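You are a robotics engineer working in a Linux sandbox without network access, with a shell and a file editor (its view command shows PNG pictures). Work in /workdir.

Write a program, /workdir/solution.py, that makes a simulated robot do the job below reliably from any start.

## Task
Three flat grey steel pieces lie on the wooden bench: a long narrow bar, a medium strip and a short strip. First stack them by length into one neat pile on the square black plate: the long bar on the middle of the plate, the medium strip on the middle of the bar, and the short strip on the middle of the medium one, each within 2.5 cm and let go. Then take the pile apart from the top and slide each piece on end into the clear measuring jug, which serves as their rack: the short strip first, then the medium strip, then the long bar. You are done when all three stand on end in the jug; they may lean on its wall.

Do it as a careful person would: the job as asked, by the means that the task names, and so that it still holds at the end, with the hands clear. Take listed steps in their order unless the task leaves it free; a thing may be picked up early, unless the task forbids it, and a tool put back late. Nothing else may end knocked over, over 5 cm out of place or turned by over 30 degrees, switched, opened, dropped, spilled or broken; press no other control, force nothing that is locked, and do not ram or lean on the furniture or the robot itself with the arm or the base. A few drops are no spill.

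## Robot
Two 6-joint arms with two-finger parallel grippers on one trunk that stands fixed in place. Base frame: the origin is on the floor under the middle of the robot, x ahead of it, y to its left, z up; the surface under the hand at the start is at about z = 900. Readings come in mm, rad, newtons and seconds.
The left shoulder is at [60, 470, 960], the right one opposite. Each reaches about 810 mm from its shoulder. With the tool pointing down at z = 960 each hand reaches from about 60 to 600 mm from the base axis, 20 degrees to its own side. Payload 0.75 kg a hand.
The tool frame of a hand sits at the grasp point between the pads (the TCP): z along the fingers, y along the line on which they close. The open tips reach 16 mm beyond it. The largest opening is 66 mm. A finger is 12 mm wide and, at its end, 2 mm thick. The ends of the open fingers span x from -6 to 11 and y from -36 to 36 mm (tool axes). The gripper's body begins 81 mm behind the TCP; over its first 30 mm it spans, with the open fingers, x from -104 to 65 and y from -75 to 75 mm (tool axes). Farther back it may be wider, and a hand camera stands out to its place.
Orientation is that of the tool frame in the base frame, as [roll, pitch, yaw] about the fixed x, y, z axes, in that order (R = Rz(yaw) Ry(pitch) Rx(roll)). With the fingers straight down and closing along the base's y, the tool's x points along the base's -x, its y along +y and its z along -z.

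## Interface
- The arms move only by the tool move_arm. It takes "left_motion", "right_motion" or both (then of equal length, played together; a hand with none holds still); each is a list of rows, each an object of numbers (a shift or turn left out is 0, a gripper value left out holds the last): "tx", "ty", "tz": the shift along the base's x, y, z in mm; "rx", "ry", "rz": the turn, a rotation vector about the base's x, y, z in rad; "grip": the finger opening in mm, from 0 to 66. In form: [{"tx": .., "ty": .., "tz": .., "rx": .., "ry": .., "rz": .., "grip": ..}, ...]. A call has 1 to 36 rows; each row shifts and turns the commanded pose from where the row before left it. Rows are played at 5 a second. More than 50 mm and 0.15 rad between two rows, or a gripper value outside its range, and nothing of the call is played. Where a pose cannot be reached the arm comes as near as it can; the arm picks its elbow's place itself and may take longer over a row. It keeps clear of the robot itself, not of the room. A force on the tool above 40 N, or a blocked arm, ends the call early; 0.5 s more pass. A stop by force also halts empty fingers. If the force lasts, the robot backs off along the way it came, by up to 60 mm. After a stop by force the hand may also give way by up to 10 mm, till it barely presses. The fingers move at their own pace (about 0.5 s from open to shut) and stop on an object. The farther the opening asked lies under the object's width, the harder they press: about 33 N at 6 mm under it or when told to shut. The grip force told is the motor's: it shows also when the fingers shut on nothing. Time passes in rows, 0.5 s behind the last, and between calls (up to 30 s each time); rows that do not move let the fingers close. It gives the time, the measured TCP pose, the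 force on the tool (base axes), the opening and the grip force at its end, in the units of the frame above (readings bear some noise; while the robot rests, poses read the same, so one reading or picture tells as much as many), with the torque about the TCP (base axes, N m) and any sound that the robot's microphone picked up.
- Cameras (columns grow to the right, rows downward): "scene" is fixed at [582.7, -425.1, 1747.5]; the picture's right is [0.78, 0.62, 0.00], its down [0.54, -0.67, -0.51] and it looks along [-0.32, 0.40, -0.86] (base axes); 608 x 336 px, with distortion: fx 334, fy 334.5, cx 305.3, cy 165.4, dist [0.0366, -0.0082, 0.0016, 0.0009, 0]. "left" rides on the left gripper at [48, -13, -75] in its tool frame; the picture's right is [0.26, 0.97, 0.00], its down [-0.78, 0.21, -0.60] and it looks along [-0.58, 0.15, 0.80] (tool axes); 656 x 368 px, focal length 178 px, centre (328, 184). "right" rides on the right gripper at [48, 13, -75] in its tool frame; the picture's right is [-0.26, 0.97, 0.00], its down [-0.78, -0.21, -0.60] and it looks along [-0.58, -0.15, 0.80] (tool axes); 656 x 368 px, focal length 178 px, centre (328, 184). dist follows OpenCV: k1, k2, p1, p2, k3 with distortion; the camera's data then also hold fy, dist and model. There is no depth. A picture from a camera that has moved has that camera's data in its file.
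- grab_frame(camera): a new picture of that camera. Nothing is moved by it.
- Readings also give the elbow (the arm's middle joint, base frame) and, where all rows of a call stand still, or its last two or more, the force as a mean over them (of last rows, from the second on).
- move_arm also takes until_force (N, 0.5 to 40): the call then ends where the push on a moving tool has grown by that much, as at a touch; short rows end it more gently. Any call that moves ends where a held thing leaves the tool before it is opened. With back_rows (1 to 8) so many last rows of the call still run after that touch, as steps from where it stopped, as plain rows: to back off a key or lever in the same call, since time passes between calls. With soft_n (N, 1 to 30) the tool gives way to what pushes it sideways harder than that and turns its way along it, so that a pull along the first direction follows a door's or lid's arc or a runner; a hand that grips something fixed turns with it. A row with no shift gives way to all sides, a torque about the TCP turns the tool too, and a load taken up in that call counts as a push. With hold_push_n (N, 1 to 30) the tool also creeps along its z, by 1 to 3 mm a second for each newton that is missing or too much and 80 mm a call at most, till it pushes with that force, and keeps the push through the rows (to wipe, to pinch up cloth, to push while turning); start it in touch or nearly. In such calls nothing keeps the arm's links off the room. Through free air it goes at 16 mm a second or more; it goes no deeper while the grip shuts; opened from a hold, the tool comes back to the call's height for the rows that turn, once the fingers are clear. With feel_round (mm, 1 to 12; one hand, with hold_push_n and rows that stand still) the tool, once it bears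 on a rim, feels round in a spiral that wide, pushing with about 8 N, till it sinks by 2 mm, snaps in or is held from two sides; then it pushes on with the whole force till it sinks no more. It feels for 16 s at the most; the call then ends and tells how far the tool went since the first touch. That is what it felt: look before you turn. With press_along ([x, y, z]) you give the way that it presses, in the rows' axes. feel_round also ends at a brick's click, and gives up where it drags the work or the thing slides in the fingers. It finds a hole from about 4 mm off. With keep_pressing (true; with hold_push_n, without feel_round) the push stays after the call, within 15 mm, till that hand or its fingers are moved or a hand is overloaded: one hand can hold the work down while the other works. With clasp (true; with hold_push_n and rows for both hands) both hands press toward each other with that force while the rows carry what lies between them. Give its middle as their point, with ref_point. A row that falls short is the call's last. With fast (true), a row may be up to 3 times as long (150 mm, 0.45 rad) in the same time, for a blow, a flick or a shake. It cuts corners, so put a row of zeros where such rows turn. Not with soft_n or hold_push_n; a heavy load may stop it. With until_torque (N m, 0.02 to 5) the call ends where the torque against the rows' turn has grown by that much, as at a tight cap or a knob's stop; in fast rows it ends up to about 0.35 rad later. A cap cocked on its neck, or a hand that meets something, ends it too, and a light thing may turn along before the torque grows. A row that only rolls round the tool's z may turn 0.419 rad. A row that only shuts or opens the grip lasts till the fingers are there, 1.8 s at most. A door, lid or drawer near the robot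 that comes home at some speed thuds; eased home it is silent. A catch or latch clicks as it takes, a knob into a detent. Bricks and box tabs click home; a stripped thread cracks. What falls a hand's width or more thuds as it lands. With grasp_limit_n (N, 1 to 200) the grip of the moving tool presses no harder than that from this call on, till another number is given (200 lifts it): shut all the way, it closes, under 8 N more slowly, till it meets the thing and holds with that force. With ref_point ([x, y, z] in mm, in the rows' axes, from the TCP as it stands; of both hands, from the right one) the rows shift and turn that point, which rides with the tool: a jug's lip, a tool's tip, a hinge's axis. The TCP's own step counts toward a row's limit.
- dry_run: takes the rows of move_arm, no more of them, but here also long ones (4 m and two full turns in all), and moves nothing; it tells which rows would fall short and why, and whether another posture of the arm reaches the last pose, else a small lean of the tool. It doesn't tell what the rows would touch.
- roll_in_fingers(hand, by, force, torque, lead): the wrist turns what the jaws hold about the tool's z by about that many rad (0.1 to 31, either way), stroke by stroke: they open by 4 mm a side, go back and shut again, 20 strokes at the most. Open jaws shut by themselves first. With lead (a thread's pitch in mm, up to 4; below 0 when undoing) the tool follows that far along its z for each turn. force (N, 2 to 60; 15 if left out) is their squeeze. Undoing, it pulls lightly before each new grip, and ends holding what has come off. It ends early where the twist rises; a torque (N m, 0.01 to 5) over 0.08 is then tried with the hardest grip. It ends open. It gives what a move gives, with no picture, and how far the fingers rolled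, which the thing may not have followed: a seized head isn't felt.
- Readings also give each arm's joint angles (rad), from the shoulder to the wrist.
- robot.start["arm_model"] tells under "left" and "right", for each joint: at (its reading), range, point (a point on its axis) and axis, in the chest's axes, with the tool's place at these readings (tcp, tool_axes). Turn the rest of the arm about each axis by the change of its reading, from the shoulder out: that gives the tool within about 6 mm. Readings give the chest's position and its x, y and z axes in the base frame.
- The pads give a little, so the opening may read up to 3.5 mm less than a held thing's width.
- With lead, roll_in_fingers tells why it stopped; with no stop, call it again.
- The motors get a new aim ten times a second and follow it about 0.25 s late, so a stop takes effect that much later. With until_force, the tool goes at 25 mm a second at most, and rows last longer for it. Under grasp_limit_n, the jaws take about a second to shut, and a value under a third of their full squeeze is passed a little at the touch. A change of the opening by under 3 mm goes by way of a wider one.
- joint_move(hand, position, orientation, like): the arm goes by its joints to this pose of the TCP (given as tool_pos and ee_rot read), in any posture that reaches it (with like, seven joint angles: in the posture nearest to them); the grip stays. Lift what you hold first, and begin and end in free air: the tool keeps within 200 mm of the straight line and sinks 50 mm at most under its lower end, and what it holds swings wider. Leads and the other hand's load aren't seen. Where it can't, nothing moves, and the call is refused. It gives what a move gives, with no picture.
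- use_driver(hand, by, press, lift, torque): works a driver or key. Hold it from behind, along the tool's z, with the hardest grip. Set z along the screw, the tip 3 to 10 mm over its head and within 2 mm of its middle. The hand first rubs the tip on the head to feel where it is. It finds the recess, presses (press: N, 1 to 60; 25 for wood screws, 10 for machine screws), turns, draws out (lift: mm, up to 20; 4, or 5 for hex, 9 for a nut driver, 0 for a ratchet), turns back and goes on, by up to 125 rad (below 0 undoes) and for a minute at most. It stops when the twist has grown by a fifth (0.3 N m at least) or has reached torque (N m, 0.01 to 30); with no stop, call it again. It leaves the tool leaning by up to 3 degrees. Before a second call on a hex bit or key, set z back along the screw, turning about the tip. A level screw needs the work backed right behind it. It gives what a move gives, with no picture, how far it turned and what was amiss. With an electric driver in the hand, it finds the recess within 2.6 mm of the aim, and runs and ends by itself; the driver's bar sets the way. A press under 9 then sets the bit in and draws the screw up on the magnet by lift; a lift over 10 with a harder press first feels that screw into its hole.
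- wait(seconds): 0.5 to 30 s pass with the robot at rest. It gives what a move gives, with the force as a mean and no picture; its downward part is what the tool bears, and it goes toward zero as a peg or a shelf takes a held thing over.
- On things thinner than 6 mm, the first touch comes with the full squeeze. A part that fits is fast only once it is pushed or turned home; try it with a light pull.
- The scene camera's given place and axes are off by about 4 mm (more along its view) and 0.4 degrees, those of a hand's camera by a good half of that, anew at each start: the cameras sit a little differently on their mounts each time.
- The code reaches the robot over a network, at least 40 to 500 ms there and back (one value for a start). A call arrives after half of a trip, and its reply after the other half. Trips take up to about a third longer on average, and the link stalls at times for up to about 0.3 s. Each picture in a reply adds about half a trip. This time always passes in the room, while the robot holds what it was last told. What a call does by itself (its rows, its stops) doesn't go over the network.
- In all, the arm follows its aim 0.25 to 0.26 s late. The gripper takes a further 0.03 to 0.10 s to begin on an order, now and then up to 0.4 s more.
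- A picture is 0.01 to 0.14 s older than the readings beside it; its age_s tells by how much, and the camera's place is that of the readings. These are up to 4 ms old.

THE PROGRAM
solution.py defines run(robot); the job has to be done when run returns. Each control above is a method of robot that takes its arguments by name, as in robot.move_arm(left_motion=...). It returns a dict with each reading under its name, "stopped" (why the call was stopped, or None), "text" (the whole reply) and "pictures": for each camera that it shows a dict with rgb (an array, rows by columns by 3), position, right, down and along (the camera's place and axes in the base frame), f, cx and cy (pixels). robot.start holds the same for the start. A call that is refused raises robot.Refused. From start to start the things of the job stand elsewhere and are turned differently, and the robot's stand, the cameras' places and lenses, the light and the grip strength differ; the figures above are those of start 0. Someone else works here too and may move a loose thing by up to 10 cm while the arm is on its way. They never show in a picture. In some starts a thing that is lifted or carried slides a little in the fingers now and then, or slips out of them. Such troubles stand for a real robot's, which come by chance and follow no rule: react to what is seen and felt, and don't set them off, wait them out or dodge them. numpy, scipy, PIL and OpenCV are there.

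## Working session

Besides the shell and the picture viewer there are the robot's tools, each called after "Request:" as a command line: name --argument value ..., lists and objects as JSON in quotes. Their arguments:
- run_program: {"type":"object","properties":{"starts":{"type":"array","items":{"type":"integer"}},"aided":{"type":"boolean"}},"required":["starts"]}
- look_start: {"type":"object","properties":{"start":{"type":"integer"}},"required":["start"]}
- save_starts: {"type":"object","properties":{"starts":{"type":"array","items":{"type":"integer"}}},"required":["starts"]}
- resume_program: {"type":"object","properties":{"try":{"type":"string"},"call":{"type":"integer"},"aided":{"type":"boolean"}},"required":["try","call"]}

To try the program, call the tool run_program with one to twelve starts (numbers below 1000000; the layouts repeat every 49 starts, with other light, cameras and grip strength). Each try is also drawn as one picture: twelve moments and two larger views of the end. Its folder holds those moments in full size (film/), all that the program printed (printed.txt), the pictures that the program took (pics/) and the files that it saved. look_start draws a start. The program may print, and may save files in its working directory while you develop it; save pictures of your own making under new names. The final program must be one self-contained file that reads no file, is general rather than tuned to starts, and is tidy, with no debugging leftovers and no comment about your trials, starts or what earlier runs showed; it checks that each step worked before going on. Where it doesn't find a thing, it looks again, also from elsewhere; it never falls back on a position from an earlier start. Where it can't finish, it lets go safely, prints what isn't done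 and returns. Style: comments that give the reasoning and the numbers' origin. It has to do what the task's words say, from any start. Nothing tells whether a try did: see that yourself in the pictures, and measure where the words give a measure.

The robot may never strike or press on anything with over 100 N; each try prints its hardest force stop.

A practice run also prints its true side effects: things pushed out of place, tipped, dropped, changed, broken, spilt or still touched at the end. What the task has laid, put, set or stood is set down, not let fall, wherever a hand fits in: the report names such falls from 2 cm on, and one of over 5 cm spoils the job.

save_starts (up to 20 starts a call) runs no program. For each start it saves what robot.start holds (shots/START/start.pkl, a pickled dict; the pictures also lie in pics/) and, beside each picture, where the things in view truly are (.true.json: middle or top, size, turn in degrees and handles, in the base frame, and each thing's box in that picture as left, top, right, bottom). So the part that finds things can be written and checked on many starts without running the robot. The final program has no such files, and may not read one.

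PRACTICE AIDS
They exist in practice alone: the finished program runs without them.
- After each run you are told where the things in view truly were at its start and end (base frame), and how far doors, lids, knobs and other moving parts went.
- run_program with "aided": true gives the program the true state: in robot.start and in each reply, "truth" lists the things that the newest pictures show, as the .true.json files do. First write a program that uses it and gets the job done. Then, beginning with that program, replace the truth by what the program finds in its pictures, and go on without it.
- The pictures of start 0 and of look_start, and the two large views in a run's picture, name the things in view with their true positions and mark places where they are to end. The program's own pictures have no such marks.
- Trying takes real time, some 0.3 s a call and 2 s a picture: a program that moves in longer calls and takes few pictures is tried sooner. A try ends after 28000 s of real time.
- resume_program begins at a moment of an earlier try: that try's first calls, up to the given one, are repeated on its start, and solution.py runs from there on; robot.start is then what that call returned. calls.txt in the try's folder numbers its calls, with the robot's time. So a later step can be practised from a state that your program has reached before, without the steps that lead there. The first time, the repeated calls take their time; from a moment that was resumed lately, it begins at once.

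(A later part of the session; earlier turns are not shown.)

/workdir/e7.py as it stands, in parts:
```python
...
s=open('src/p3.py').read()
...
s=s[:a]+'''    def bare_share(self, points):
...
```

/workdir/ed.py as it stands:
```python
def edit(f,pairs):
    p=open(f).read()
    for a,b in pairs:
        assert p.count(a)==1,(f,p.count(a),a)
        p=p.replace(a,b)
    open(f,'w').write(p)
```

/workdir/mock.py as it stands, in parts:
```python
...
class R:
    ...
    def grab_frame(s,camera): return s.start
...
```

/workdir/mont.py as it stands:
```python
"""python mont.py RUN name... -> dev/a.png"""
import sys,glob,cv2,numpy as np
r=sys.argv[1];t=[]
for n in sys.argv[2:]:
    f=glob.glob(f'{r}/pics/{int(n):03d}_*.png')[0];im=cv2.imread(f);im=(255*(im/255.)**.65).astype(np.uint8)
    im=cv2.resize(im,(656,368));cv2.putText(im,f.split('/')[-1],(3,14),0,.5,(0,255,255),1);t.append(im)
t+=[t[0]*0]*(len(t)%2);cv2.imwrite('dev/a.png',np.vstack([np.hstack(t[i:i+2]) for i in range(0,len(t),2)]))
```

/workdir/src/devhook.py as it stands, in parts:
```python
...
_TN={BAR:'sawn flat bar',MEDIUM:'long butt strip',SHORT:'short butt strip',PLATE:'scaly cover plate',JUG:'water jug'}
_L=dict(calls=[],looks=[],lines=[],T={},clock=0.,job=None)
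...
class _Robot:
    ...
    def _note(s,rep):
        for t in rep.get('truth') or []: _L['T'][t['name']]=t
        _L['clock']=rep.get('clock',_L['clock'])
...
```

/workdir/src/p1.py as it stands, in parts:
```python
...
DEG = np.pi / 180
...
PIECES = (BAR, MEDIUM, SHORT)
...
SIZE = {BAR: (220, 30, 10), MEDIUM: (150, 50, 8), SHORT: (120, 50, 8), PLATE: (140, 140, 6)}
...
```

View /workdir/dev/a.png

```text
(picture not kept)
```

```bash
cd /workdir && cat src/devhook.py mk.sh; cat dv.py | head -40
```

```text
# ---- practice logging (not part of the final file)
import pickle as _pk, time as _tm, traceback as _tb, copy as _cp
np.set_printoptions(precision=1, suppress=True, linewidth=220)
_TN={BAR:'sawn flat bar',MEDIUM:'long butt strip',SHORT:'short butt strip',PLATE:'scaly cover plate',JUG:'water jug'}
_L=dict(calls=[],looks=[],lines=[],T={},clock=0.,job=None)
def _log(*a): _L['lines'].append(f"[{len(_L['calls']):3d} {_L['clock']:5.0f}] "+' '.join(str(x) for x in a))
def _tplace(n):
    t=_L['T'][_TN[n]];c=np.array(t['centre'],float);a=np.radians(t['yaw'])
    if n==JUG:c=c-14.5*heading(a)
    return np.array([c[0],c[1],a])
def _errs(w):
    return ' '.join(f"{n[:3]}{(lambda d:np.r_[d[:2],wrap(d[2],np.pi/(2 if n==PLATE else 1))/DEG*(n!=JUG)])(w.place(n)-_tplace(n))}" for n in w.lying if _TN[n] in _L['T'])
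class _Robot:
    def __init__(s,r): s._r=r;s.start=r.start;s.Refused=r.Refused;s._note(r.start)
    def _note(s,rep):
        for t in rep.get('truth') or []: _L['T'][t['name']]=t
        _L['clock']=rep.get('clock',_L['clock'])
    def __getattr__(s,k):
        def f(**kw):
            rep=getattr(s._r,k)(**kw);s._note(rep)
            _L['calls'].append((k,kw,{a:b for a,b in rep.items() if a not in('pictures',)}))
            if rep.get('stopped'): _log('STOPPED',rep['stopped'][:90])
            return rep
        return f
def _snap(w):
    c=_cp.copy(w);c.loads={k:_hd(v) for k,v in w.loads.items()};return _pk.loads(_pk.dumps({k:v for k,v in c.__dict__.items() if k!='arms'}))
def _hd(h): return None if h is None else (h.name,float(h.swing),float(h.ahead),float(h.above))
_pi=Picture.__init__
def _pinit(s,source,data,opening=OPEN,held=None): _pi(s,source,data,opening,held);s.data=dict(data)
Picture.__init__=_pinit
_st,_rl,_ga,_rf=World.study,World.relocate,World.gauge,World.refine
def _study(w,pic,wanted):
    e=dict(kind='study',source=pic.source,data=pic.data,opening=pic.opening,held=_hd(pic.held),wanted=list(wanted),before=_snap(w),T=dict(_L['T']),call=len(_L['calls']));_L['looks'].append(e)
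    _L['sc']=[];_L['found']={};t0=_tm.process_time();c0=w.camera(pic);seen=_st(w,pic,wanted);e['after']=_snap(w)
    _log(f"  look#{len(_L['looks'])-1}",pic.source,'cam',(w.camera(pic)-c0)[:3,3],'conf',','.join(sorted((n or 'f')[:3] for n in _L['found'])),' '.join(_L['sc']),'seen',','.join(sorted(n[:3] for n in seen)),_errs(w),'H%d'%w.handle_bearings().sum(),'%.1fs'%(_tm.process_time()-t0))
    return seen
def _relocate(w,pic,n):
    r=_rl(w,pic,n);d=w.place(n)-r[1];_L['sc'].append(f"{n[:3]}={r[0]:.2f}"+(f"/{length(d[:2]):.0f}" if n in w.lying else ''));return r
def _refine(w,pic,st):
    f=_rf(w,pic,st);_L['found']=f;return f
def _gauge(w,pic,held,sw):
    _L['looks'].append(dict(kind='gauge',source=pic.source,data=pic.data,opening=pic.opening,held=_hd(held),before=_snap(w),T=dict(_L['T']),call=len(_L['calls'])))
    h=_ga(w,pic,held,sw);T=w.tool(pic);t=_L['T'].get(_TN[held.name]);g=h or held
    _log(f"  gauge#{len(_L['looks'])-1} {'ok' if h else 'FAILED'} tilt {yaw_and_tilt(T)[1]/DEG:.0f} swing {held.swing/DEG:.0f}->{g.swing/DEG:.1f} ahead {held.ahead:.0f}->{g.ahead:.1f} above {g.above:.1f}",*(('true hang',round(90-t['tilt'],1),'err',(T@g.frame)[:3,3]-t['centre']) if t else ()))
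    return h
World.study,World.relocate,World.gauge,World.refine=_study,_relocate,_gauge,_refine
def _short(x):
    if isinstance(x,Hand): return x.side
    if isinstance(x,np.ndarray) and x.shape==(4,4): return f"{np.round(x[:3,3])} yt{np.round(np.array(yaw_and_tilt(x))/DEG)}"
    if callable(x) or isinstance(x,np.ndarray) and x.size>4: return ''
    if isinstance(x,float): return f'{x:.2f}'
    return str(x)
def _wrap(cls,name,after=None):
    f=getattr(cls,name)
    def g(s,*a,**k):
        if after is None: _log(name,getattr(s,'side',''),*map(_short,a))
        r=f(s,*a,**k)
        if after: _log(after(s,a,r))
        return r
    setattr(cls,name,g)
for _n in('pick','put','stand_up','lay_down','slide_in','check_rack','drag','take_stock','let_go','free_hands'): _wrap(Job,_n)
def _true(s):
    t=s.held and _L['T'].get(_TN[s.held.name]);return f" held err {(s.pose@s.held.frame)[:3,3]-t['centre']} tilt {t['tilt']} z {t['foot_top_z']}" if t else ''
_wrap(Hand,'travel',lambda s,a,r:f"  travel {s.side} {_short(a[0])} off {(s.pose-a[0])[:3,3]} room {s.planner.room(s.side,s.pose,s.width,s.held):.0f} el {s.angles[2]/DEG:.0f}"+_true(s))
_wrap(Hand,'lower',lambda s,a,r:f"  lower -> {r if r is None else round(r,1)} off {(s.pose-a[0](0.))[:3,3]} el {s.angles[2]/DEG:.0f}"+_true(s))
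_wrap(Hand,'grip',lambda s,a,r:f"  grip {a} -> {s.width}"+_true(s))
_wrap(Planner,'relay',lambda s,a,r:f"  relay? {a[0]} {[_short(x) for x in r[:4]]}")
_wrap(Job,'choose_racking',lambda s,a,r:f"racking {r[0]} {r[1]/DEG:.0f}")
_run=run
def run(robot):
    import builtins
    global print
    def print(*a): builtins.print(f"[{_L['clock']:.0f}]",*a);_log('PRINT',*a)
    t0=_tm.process_time()
    try: _run(_Robot(robot))
    except Exception: print(_tb.format_exc())
    finally:
        if _L['T']: builtins.print('END',*[(n[:3],_L['T'][_TN[n]]['tilt'],_L['T'][_TN[n]]['foot_top_z'][0],int(length((np.array(_L['T'][_TN[n]]['centre'])-_tplace(JUG))[:2]))) for n in PIECES])
        builtins.print('calls',len(_L['calls']),'looks',len(_L['looks']),'cpu %.0f'%(_tm.process_time()-t0))
        open('log.txt','w').write('\n'.join(_L['lines'])+'\n')
        _pk.dump(dict(start={k:v for k,v in robot.start.items()},calls=_L['calls'],looks=_L['looks']),open('log.pkl','wb'))
#!/bin/sh
cd /workdir; cat src/p1.py src/p2.py src/p3.py src/p4.py > final.py
if [ "$1" = final ]; then cp final.py solution.py; else cat final.py src/devhook.py > solution.py; fi
python -c "import solution" && wc -l solution.py
import json,pickle,numpy as np,cv2
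from mont import mont
def load(i):
    s=pickle.load(open(f'/workdir/shots/{i}/start.pkl','rb'))
    T={}
    for c in ['scene','left','right']:
        for t in json.load(open(f'/workdir/shots/{i}/pics/000_{c}.true.json'))['things']:
            T[t['name']]=t
    return s,T
def proj(p,P):
    P=np.asarray(P,float)-np.asarray(p['position'])
    x=P@np.asarray(p['right']);y=P@np.asarray(p['down']);z=P@np.asarray(p['along'])
    z=np.maximum(z,1)
    x=x/z;y=y/z
    if 'dist' in p:
        k1,k2,p1,p2,k3=p['dist'];r2=x*x+y*y;g=1+k1*r2+k2*r2*r2+k3*r2**3
        x,y=x*g+2*p1*x*y+p2*(r2+2*x*x),y*g+p1*(r2+2*y*y)+2*p2*x*y
    return np.stack([p['cx']+p['f']*x,p['cy']+p.get('fy',p['f'])*y],-1)
def rect(t,z=None):
    a=np.radians(t['yaw']);u=np.array([np.cos(a),np.sin(a),0]);v=np.array([-np.sin(a),np.cos(a),0])
    c=np.array(t['centre'],float);c[2]=t['foot_top_z'][1] if z is None else z
    L,W=t['size'][:2]
    return np.array([c+u*L/2*i+v*W/2*j for i,j in [(1,1),(1,-1),(-1,-1),(-1,1)]])
def circ(c,r,z,n=60):
    a=np.linspace(0,2*np.pi,n);return np.stack([c[0]+r*np.cos(a),c[1]+r*np.sin(a),z+0*a],-1)
def draw(im,p,P,col,s=1,closed=True):
    cv2.polylines(im,[np.round(((proj(p,P)+.5)*s-.5)*16).clip(-1e6,1e6).astype(np.int32)],closed,col,1,cv2.LINE_AA,4)
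PIECES=['sawn flat bar','long butt strip','short butt strip','scaly cover plate']
def overlay(p,T,s=1):
    im=cv2.resize(p['rgb'][:,:,::-1],None,fx=s,fy=s,interpolation=cv2.INTER_CUBIC)
    for n in PIECES:
        if n in T: draw(im,p,rect(T[n]),(0,255,0),s)
    j=T['water jug'];draw(im,p,circ(j['centre'],60,1045),(0,255,255),s);draw(im,p,circ(j['centre'],50,900),(0,255,255),s)
    return im
```

```bash
cd /workdir && mv mont.py mp.py; grep -h "mont(" *.py | grep -v "^def" | head -8 | cut -c1-200; ls __pycache__ | head -20; ./mk.sh
```

```text
    cv2.imwrite(f'dev/fit{i}.png',mont(sh[::3],3))
    cv2.imwrite('dev/a.png',mont(ims,3 if len(ims)>4 else 2))
  cv2.imwrite('dev/a.png',mont([cv2.resize(m,(656,368)) for m in ims],3))
cv2.imwrite('dev/a.png',mont(ims,4))
cv2.imwrite('dev/a.png',mont(ims,3))
cv2.imwrite('dev/a.png',mont(ims,3 if len(ims)>4 else 2))
cv2.imwrite('dev/a.png',mont([cv2.cvtColor(o,cv2.COLOR_GRAY2BGR) for o in out],2))
cv2.imwrite('dev/a.png',mont(ims,6))
2255 solution.pyls: cannot access '__pycache__': No such file or directory
```

Request:
resume_program --try "037_start401" --call 175 --aided true

```text
start 401: the program crashed; ended at 257 s after 0 calls; force stops 0; side effects: none; picture: runs/038_start401/film.png
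truly, at the start (base frame, mm): sawn flat bar middle [640.0, -218.0, 905.0], turned 180.0 degrees; scaly cover plate middle [443.0, -94.0, 903.0], turned 165.0 degrees; long butt strip middle [541.0, -281.0, 904.0], turned 180.0 degrees; short butt strip middle [553.0, 220.0, 904.0], turned 180.0 degrees; water jug middle [372.0, 123.0, 972.0], turned 65.0 degrees; bench grinder switch middle [474.0, -1130.0, 928.0], turned to -7.0 degrees (shut -7.0, open 7.0)
truly, at the end (base frame, mm): sawn flat bar middle [441.0, -93.0, 911.0], turned 155.0 degrees; scaly cover plate middle [443.0, -94.0, 903.0], turned 165.0 degrees; long butt strip middle [376.0, -91.0, 917.0], turned 156.0 degrees; short butt strip middle [553.0, 220.0, 904.0], turned 180.0 degrees; vice jaw middle [255.0, 770.0, 970.0], slid to -0.0 (shut 0.0, open 80.0)
truly, parts that move: bench grinder switch turns from -7 (shut) to 7 (open) degrees: -7 at the start, -7 to -7 on the way, -7 at the end; vice jaw slides from 0 (shut) to 80 (open) mm: -0 at the start, -0 to -0 on the way, -0 at the end
[257] Traceback (most recent call last):
  File "solution.py", line 2249, in run
    try: _run(_Robot(robot))
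         ~~~~^^^^^^^^^^^^^^^
  File "solution.py", line 2162, in run
    job = Job(robot)
  File "solution.py", line 1664, in __init__
    self.world = World({side: Arm(side, robot.start) for side in ("left", "right")})
                              ~~~^^^^^^^^^^^^^^^^^^^
  File "solution.py", line 169, in __init__
    self.mount = np.linalg.inv(self.reading(start)) @ camera_pose(start["pictures"][side])
                                                                  ~~~~~~~~~~~~~~~~~^^^^^^
KeyError: 'left'

Traceback (most recent call last):
  File "solution.py", line 2252, in run
    if _L['T']: builtins.print('END',*[(n[:3],_L['T'][_TN[n]]['tilt'],_L['T'][_TN[n]]['foot_top_z'][0],int(length((np.array(_L['T'][_TN[n]]['centre'])-_tplace(JUG))[:2]))) for n in PIECES])
                                                                                                                                                       ~~~~~~~^^^^^
  File "solution.py", line 2182, in _tplace
    t=_L['T'][_TN[n]];c=np.array(t['centre'],float);a=np.radians(t['yaw'])
      ~~~~~~~^^^^^^^^
KeyError: 'water jug'
```

```bash
cd /workdir && cat > mont.py <<'E'
import numpy as np
def mont(ims,n):
    h,w=max(i.shape[0] for i in ims),max(i.shape[1] for i in ims)
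    t=[np.pad(i,((0,h-i.shape[0]),(0,w-i.shape[1]),(0,0))) for i in ims];t+=[t[0]*0]*(-len(t)%n)
    return np.vstack([np.hstack(t[i:i+n]) for i in range(0,len(t),n)])
E
python - <<'E'
from ed import edit
edit('src/devhook.py',[
("s._r=r;s.start=r.start;s.Refused=r.Refused;s._note(r.start)","""
        s._r=r;s.start=r.start;s.Refused=r.Refused;s._note(r.start)
        for c in('scene','left','right'):
            if c not in s.start.setdefault('pictures',{}): s.start['pictures'][c]=s.grab_frame(camera=c)['pictures'][c]"""),
("    return ' '.join(f\"{n[:3]}{(lambda","    return ' '.join((f'<{w.lying[n]*[1,1/DEG,1/DEG]} t{_L[\"T\"][_TN[n]][\"tilt\"]} z{_L[\"T\"][_TN[n]][\"centre\"][2]-SIZE[n][2]/2}>' if n in PIECES and (abs(w.lying[n][1:]).max()>.01 or _L['T'][_TN[n]]['tilt']>1) else '')+f\"{n[:3]}{(lambda"),
])
E
./mk.sh
```

```text
2258 solution.py
```

Request:
resume_program --try "037_start401" --call 175 --aided true

```text
start 401: the program ran to its end; ended at 1739 s after 860 calls; force stops 0; side effects: none; picture: runs/039_start401/film.png
truly, at the start (base frame, mm): sawn flat bar middle [640.0, -218.0, 905.0], turned 180.0 degrees; scaly cover plate middle [443.0, -94.0, 903.0], turned 165.0 degrees; long butt strip middle [541.0, -281.0, 904.0], turned 180.0 degrees; short butt strip middle [553.0, 220.0, 904.0], turned 180.0 degrees; water jug middle [372.0, 123.0, 972.0], turned 65.0 degrees; bench grinder switch middle [474.0, -1130.0, 928.0], turned to -7.0 degrees (shut -7.0, open 7.0)
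truly, at the end (base frame, mm): sawn flat bar middle [459.0, -80.0, 911.0], turned 142.0 degrees; scaly cover plate middle [451.0, -93.0, 903.0], turned 162.0 degrees; long butt strip middle [393.0, -66.0, 916.0], turned 143.0 degrees; short butt strip middle [553.0, 220.0, 904.0], turned 180.0 degrees; vice jaw middle [255.0, 770.0, 970.0], slid to -0.0 (shut 0.0, open 80.0)
truly, parts that move: bench grinder switch turns from -7 (shut) to 7 (open) degrees: -7 at the start, -7 to -7 on the way, -7 at the end; vice jaw slides from 0 (shut) to 80 (open) mm: -0 at the start, -0 to -0 on the way, -0 at the end; vice screw bar turns from 0 (shut) to 200 (open) degrees: -0 at the start, -0 to -0 on the way, -0 at the end; right fitting bench drawer slides from 0 (shut) to 415 (open) mm: 0 at the start, 0 to 0 on the way, 0 at the end; left fitting bench drawer slides from 0 (shut) to 415 (open) mm: 0 at the start, 0 to 0 on the way, 0 at the end
[350] Trying again: the medium strip does not lie at the height thought.
[722] Trying again: not found: medium strip.
[914] Trying again: not found: medium strip.
[1126] Trying again: not found: medium strip.
[1322] Trying again: not found: medium strip.
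[1530] Trying again: not found: medium strip.
[1731] Given up: not found: medium strip. Not done: building the pile, standing the short strip in the jug, standing the medium strip in the jug, standing the long bar in the jug.
END ('lon', 0, 906.0, 211) ('med', 15, 906.0, 177) ('sho', 0, 900.0, 217)
calls 860 looks 158 cpu 134
```

```bash
cd /workdir; head -90 runs/039_start401/log.txt | cut -c1-290
```

```text
[  2   257] take_stock 
[  3   257]   look#0 scene cam [ 0.4 -0.8 -2.3] conf jug,lon,sho pla=0.68 sho=1.00 med=0.77 lon=0.80 jug=1.00 seen jug,lon,sho sho[ 5.2 10.5 -0.1] lon[ 7.3 11.7 -0.7] H1 2.4s
[  4   257]   look#1 scene cam [ 0.2 -0.3 -0.6] conf jug,lon,sho pla=0.66 med=0.75 seen  sho[ 4.3 11.2 -0. ] lon[ 6.6 13.  -0.7] H1 0.8s
[  7   268]   travel right [ 360. -270. 1210.] yt[69. 10.] off [ 0.2 -0.3  0.8] room 339 el 47
[  8   268]   look#2 right cam [-1.1  4.4  2.6] conf f,jug,sho pla=0.79 med=0.73 seen pla pla[ 3.9  7.  -0.6] sho[ 4.6  9.8 -0. ] lon[ 6.9 10.7 -0.6] H1 1.0s
[ 11   277]   travel right [ 300. -560. 1180.] yt[-21.  11.] off [ 0.6 -1.2  0.1] room 565 el 78
[ 14   283]   travel left [ 440.  270. 1130.] yt[-63.  10.] off [ 1.6 -0.5  0.1] room 82 el 52
[ 15   283]   look#3 left cam [ 1.2  7.7 -1.5] conf f,jug,lon,pla,sho med=0.43 seen  pla[ 2.7  6.5 -0.6] sho[ 3.8  9.  -0.1] lon[ 6.2  9.9 -0.6] jug[ 6.6  6.9 -0. ] H1 0.6s
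[ 18   289]   travel left [ 300.  560. 1180.] yt[21. 11.] off [ 1.3  0.4 -1. ] room 347 el 79
[ 21   295]   travel right [ 360. -270. 1210.] yt[34. 10.] off [-1.   0.5  0.3] room 322 el 48
[ 22   295]   look#4 right cam [ 0.7  0.2 -2.3] conf f,lon,med,pla med=0.78 seen med pla[ 2.4  6.2 -0.4] sho[ 3.   8.9 -0. ] lon[ 5.6  9.2 -0.5] jug[ 5.9  6.7 -0. ] <[908.7  -0.   -6.6] t17 z913.0>med[ 2.9  5.5 -1. ] H1 0.6s
[ 25   301]   travel right [ 375. -107. 1073.] yt[50. 10.] off [1.8 0.6 2.2] room 125 el 53
[ 26   301]   look#5 right cam [1.8 0.2 4.9] conf f,lon,med,pla,sho  seen  pla[ 1.8  5.7 -0.6] sho[ 2.6  7.9 -0. ] lon[ 5.3  8.1 -0.4] jug[ 5.5  5.8 -0. ] <[908.7  -0.   -6.6] t17 z913.0>med[ 2.8  6.1 -1. ] H1 0.1s
[ 29   306]   travel right [ 489. -356. 1162.] yt[45. 30.] off [ 0.1 -0.  -2.5] room 401 el 62
[ 30   306]   look#6 right cam [-0.1 -2.2 -0.9] conf f,jug,lon,med,pla  seen  pla[ 3.   5.6 -0.5] sho[3.  8.4 0.1] lon[ 6.1  8.4 -0.3] jug[ 6.   5.9 -0. ] <[908.7  -0.   -6.6] t17 z913.0>med[ 3.6  5.9 -0.9] H1 0.1s
[ 33   312]   travel right [ 300. -560. 1180.] yt[-21.  11.] off [ 0.2 -0.4 -0.5] room 563 el 79
[ 36   317]   travel left [ 521.  259. 1069.] yt[-26.  20.] off [ 1.2  0.  -0.2] room 71 el 59
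[ 37   317]   look#7 left cam [ 0.8  1.5 -1.8] conf f,lon,pla,sho  seen  pla[ 2.6  6.1 -0.6] sho[3.3 8.3 0.1] lon[ 6.   8.6 -0.3] jug[ 6.2  6.1 -0. ] <[908.7  -0.   -6.6] t17 z913.0>med[ 3.3  6.5 -1. ] H1 0.1s
[ 40   323]   travel left [ 319.   44. 1144.] yt[-60.  30.] off [-0.6  1.   0.8] room 82 el 55
[ 41   323]   look#8 left cam [0.1 2.9 1.9] conf f,jug,lon,med,pla  seen  pla[ 2.2  4.4 -0.4] sho[2.7 8.  0.2] lon[ 5.5  6.7 -0.2] jug[ 5.1  4.9 -0. ] <[908.7  -0.   -6.6] t17 z913.0>med[ 2.9  4.6 -0.8] H1 0.1s
[ 41   323]   relay? medium strip ['2.87', 'right', 'middle', '']
[ 41   323] pick  right medium strip 0.00 
[ 44   332]   travel left [ 300.  560. 1180.] yt[21. 11.] off [-0.2 -0.6  1.2] room 349 el 80
[ 47   339]   travel right [374. -84. 973.] yt[-25.  10.] off [ 0.5  0.2 -0.2] room 48 el 58
[ 48   339]   look#9 right cam [0.6 2.1 3.2] conf lon,pla med=0.51/4 seen med pla[ 2.4  4.4 -0.4] sho[2.5 7.9 0.3] lon[ 5.4  6.6 -0.1] jug[ 5.   4.7 -0. ] <[908.7  -0.   -6.6] t17 z913.0>med[ 3.   4.6 -0.9] H1 0.4s
[ 50   342]   grip (6,) -> 5.1
[ 58   350]   lower -> 9.6 off [-3.  -1.2  9.4] el 62
[ 58   350] PRINT Trying again: the medium strip does not lie at the height thought.
[ 58   350] free_hands 
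[ 59   351]   grip (66.0,) -> 66.3
[ 60   353]   grip (66.0,) -> 65.5
[ 63   356]   grip (66.0,) -> 65.5
[ 63   356] take_stock 
[ 66   363]   travel right [ 300. -560. 1180.] yt[-21.  11.] off [ 1.  -0.6 -0.3] room 562 el 79
[ 67   363]   look#10 scene cam [ 0.2 -0.2 -0.3] conf jug,lon,med,sho pla=0.69/3 med=0.74 seen jug,lon,med,pla,sho pla[ 2.1  4.4 -0.4] sho[2.  7.8 0.3] lon[-5.  -6.4 10.9] jug[ 4.7  4.6 -0. ] <[906.   0.   0.] t16 z913.0>med[63.9 37.5 19.5] H1 0.3s
[ 67   363]   relay? medium strip ['83.67', 'right', 'drag', '35']
[ 67   363] drag  right medium strip 35
[ 70   372]   travel right [396. -29. 974.] yt[48. 20.] off [ 0.8 -0.2  0.4] room 33 el 61
[ 71   372]   look#11 right cam [ 0.7 -0.8 -1.6] conf f,sho med=0.35/100 seen  pla[ 2.1  4.3 -0.5] sho[2.  7.7 0.3] lon[-4.9 -6.5 10.9] jug[ 4.6  4.6 -0. ] <[906.   0.   0.] t16 z913.0>med[63.9 37.4 19.5] H1 0.3s
[ 72   372]   look#12 scene cam [ 0.3 -0.1 -0.1] conf jug,med,sho  seen med pla[ 1.9  4.5 -0.4] sho[1.6 7.9 0.3] lon[-5.1 -6.3 10.9] jug[ 4.4  4.7 -0. ] <[906.   0.   0.] t16 z913.0>med[63.4 37.7 19.6] H1 0.1s
[ 73   375]   grip (3,) -> 3.3
[ 83   384]   lower -> 0.1 off [ 0.4 -0.6  0.4] el 61
[ 87   394]   grip (66.0,) -> 65.8
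[ 88   394]   look#13 right cam [ 2.1  0.1 -0.6] conf f med=0.41/106 seen  pla[-5.9  3.5  2.6] sho[1.7 7.9 0.3] lon[-13.   -6.2  12.9] jug[ 4.5  4.7 -0. ] <[903.9   3.    0. ] t15 z912.0>med[172.1   4.9  21.6] H1 0.3s
[ 88   394] take_stock 
[ 91   403]   travel right [ 300. -560. 1180.] yt[-21.  11.] off [-0.3  0.4  0.6] room 561 el 79
[ 92   403]   look#14 scene cam [ 0.2  0.  -0.1] conf jug,lon,sho pla=0.64/11 med=0.61 seen jug,lon,sho pla[-6.   3.6  2.6] sho[1.5 7.9 0.3] lon[-13.1  -6.1  13. ] jug[ 4.3  4.7 -0. ] H1 0.3s
[ 95   410]   travel right [ 360. -180. 1130.] yt[79. 10.] off [-0.4 -0.1 -0.5] room 225 el 58
[ 96   410]   look#15 right cam [-1.9 -1.9 -0.4] conf f,jug,sho pla=0.61/5 med=0.60 seen pla pla[-6.   3.7  2.6] sho[1.5 7.9 0.3] lon[-13.1  -6.   12.9] jug[ 4.3  4.8 -0. ] H1 0.3s
[ 99   417]   travel right [ 520.  -90. 1050.] yt[40. 30.] off [-1.7  0.8 -1.1] room 144 el 46
[100   417]   look#16 right cam [1.1 1.2 0.6] conf f med=0.41 seen  pla[-6.1  3.7  2.6] sho[1.5 7.9 0.3] lon[-13.2  -6.1  12.9] jug[ 4.2  4.8 -0. ] H1 0.5s
[103   422]   travel right [ 440. -180. 1050.] yt[72. 30.] off [ 0.  -0.1  0.4] room 211 el 76
[104   422]   look#17 right cam [-4.7 -0.8 -0.4] conf f,sho med=0.34 seen  pla[-5.7  3.6  2.6] sho[1.7 7.8 0.3] lon[-12.8  -6.1  12.9] jug[ 4.4  4.7 -0. ] H1 0.5s
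[107   428]   travel right [ 440.  -90. 1130.] yt[45. 30.] off [ 0.3 -0.1  0.5] room 141 el 48
[108   428]   look#18 right cam [ 2.8 -0.2 -0.7] conf f,jug med=0.47 seen  pla[-5.5  3.7  2.6] sho[1.9 7.8 0.3] lon[-12.7  -6.1  13. ] jug[ 4.5  4.7 -0. ] H1 0.5s
[111   432]   travel right [ 360.  -90. 1130.] yt[52. 30.] off [0.6 0.2 0.5] room 128 el 64
[112   432]   look#19 right cam [-0.1 -1.5 -0.4] conf f,jug,sho med=0.61 seen  pla[-5.6  3.5  2.6] sho[1.8 7.8 0.3] lon[-12.8  -6.3  12.9] jug[ 4.4  4.7 -0. ] H1 0.3s
[115   436]   travel right [ 440. -180. 1050.] yt[37. 10.] off [ 0.1 -0.1 -0.1] room 190 el 59
[116   436]   look#20 right cam [-0.7  0.9 -0.5] conf f med=0.44 seen  pla[-5.4  3.5  2.6] sho[1.9 7.8 0.3] lon[-12.6  -6.3  12.9] jug[ 4.4  4.7 -0. ] H1 0.5s
[119   443]   travel right [ 300. -560. 1180.] yt[-21.  11.] off [-0.6 -0.6 -1.7] room 561 el 78
[122   450]   travel left [ 440.   90. 1130.] yt[-45.  30.] off [-0.8 -0.4  0.1] room 68 el 47
[123   450]   look#21 left cam [-4.   0.6  2.3] conf f,pla med=0.60 seen  pla[-5.2  3.3  2.7] sho[2.  7.7 0.3] lon[-12.5  -6.4  12.9] jug[ 4.5  4.6 -0. ] H1 0.3s
[126   458]   travel left [ 300.  560. 1180.] yt[21. 11.] off [-0.3  0.5  0.2] room 349 el 79
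[129   463]   travel right [ 360. -180. 1130.] yt[44. 10.] off [-0.6  0.1  1.3] room 209 el 58
[130   463]   look#22 right cam [-1.5 -0.1  0.2] conf f,sho med=0.59 seen  pla[-5.   3.3  2.7] sho[2.2 7.7 0.3] lon[-12.3  -6.4  13. ] jug[ 4.6  4.7 -0. ] H1 0.3s
[133   470]   travel right [ 300. -560. 1180.] yt[-21.  11.] off [ 0.8 -1.3 -0.8] room 561 el 78
[136   477]   travel left [ 520.  180. 1050.] yt[-67.  30.] off [ 0.1 -0.2 -3.3] room 40 el 57
[137   477]   look#23 left cam [3.2 1.4 1.4] conf f,lon,sho med=0.44 seen  pla[-5.   3.2  2.7] sho[2.  7.6 0.2] lon[-12.3  -6.6  12.9] jug[ 4.5  4.7 -0. ] H1 0.3s
[140   484]   travel left [ 300.  560. 1180.] yt[21. 11.] off [ 0.3  0.3 -0.1] room 349 el 80
[143   491]   travel right [ 520. -180. 1050.] yt[67. 30.] off [-0.5  0.  -1. ] room 235 el 56
[144   491]   look#24 right cam [ 1.4  0.7 -0.3] conf f,sho med=0.52 seen  pla[-5.   3.3  2.6] sho[2.1 7.6 0.2] lon[-12.3  -6.5  12.9] jug[ 4.6  4.7 -0. ] H1 0.5s
[147   495]   travel right [ 360. -180. 1130.] yt[79. 10.] off [ 0.   0.1 -0.8] room 225 el 56
[148   495]   look#25 right cam [ 1.  -1.1  0.4] conf f,jug,sho med=0.61 seen  pla[-5.   3.3  2.6] sho[2.2 7.6 0.2] lon[-12.3  -6.5  12.9] jug[ 4.5  4.7 -0. ] H1 0.3s
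[151   501]   travel right [ 520. -270. 1050.] yt[58. 10.] off [-1.5  1.7 -0.6] room 300 el 48
[152   501]   look#26 right cam [-1.9  0.1  2. ] conf f med=0.35 seen  pla[-4.7  3.2  2.6] sho[2.3 7.5 0.2] lon[-12.   -6.6  12.9] jug[ 4.7  4.7 -0. ] H1 0.5s
[155   507]   travel right [ 300. -560. 1180.] yt[-21.  11.] off [-0.8  0.8 -0.1] room 562 el 78
[156   507]   look#27 scene cam [ 0.3 -0.   0.1] conf jug,lon,sho med=0.48 seen  pla[-4.9  3.3  2.7] sho[2.  7.6 0.3] lon[-12.2  -6.4  12.9] jug[ 4.4  4.7 -0. ] H1 0.5s
[159   514]   travel right [ 360. -270. 1210.] yt[34. 10.] off [ 0.6  0.7 -0.6] room 319 el 49
[160   514]   look#28 right cam [ 0.7  0.2 -1.6] conf f,jug med=0.49 seen  pla[-4.8  3.3  2.7] sho[2.  7.6 0.3] lon[-12.2  -6.4  12.9] jug[ 4.4  4.7 -0. ] H1 0.5s
[163   521]   travel right [ 300. -560. 1180.] yt[-21.  11.] off [-0.5 -0.5 -1.3] room 562 el 78
[166   527]   travel left [ 360.  270. 1210.] yt[ 1. 10.] off [ 0.1 -0.1  0.6] room 159 el 47
[167   527]   look#29 left cam [0.6 0.3 0.3] conf f,jug,sho med=0.41 seen  pla[-4.7  3.4  2.7] sho[2.2 7.6 0.3] lon[-12.1  -6.3  12.9] jug[ 4.5  4.7 -0. ] H1 0.6s
[170   534]   travel left [ 300.  560. 1180.] yt[21. 11.] off [ 1.1 -0.6 -0.2] room 348 el 80
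[173   540]   travel right [ 280. -180. 1130.] yt[ 53. -10.] off [-0.6  1.4 -0.1] room 188 el 54
[174   540]   look#30 right cam [-0.2 -1.4  0.4] conf f,jug,pla,sho med=0.49 seen  pla[-4.7  3.4  2.6] sho[2.2 7.5 0.3] lon[-12.1  -6.3  12.9] jug[ 4.5  4.8 -0. ] H1 0.6s
[177   546]   travel right [ 440. -270. 1130.] yt[63. 10.] off [ 0.7  0.9 -1.4] room 306 el 52
[178   546]   look#31 right cam [-1.8  0.3  0.5] conf f,lon,pla,sho med=0.32 seen  pla[-4.5  3.3  2.6] sho[2.3 7.5 0.3] lon[-11.9  -6.4  12.9] jug[ 4.6  4.7 -0. ] H1 0.7s
[181   552]   travel right [ 520.  -90. 1050.] yt[40. 30.] off [ 0.5 -0.9  0.4] room 147 el 44
[182   552]   look#32 right cam [1.3 0.8 0.2] conf f,sho med=0.36 seen  pla[-4.5  3.3  2.6] sho[2.3 7.5 0.3] lon[-11.9  -6.3  12.9] jug[ 4.6  4.7 -0. ] H1 1.2s
[185   562]   travel right [ 300. -560. 1180.] yt[-21.  11.] off [-0.2  0.1  0.3] room 562 el 78
```

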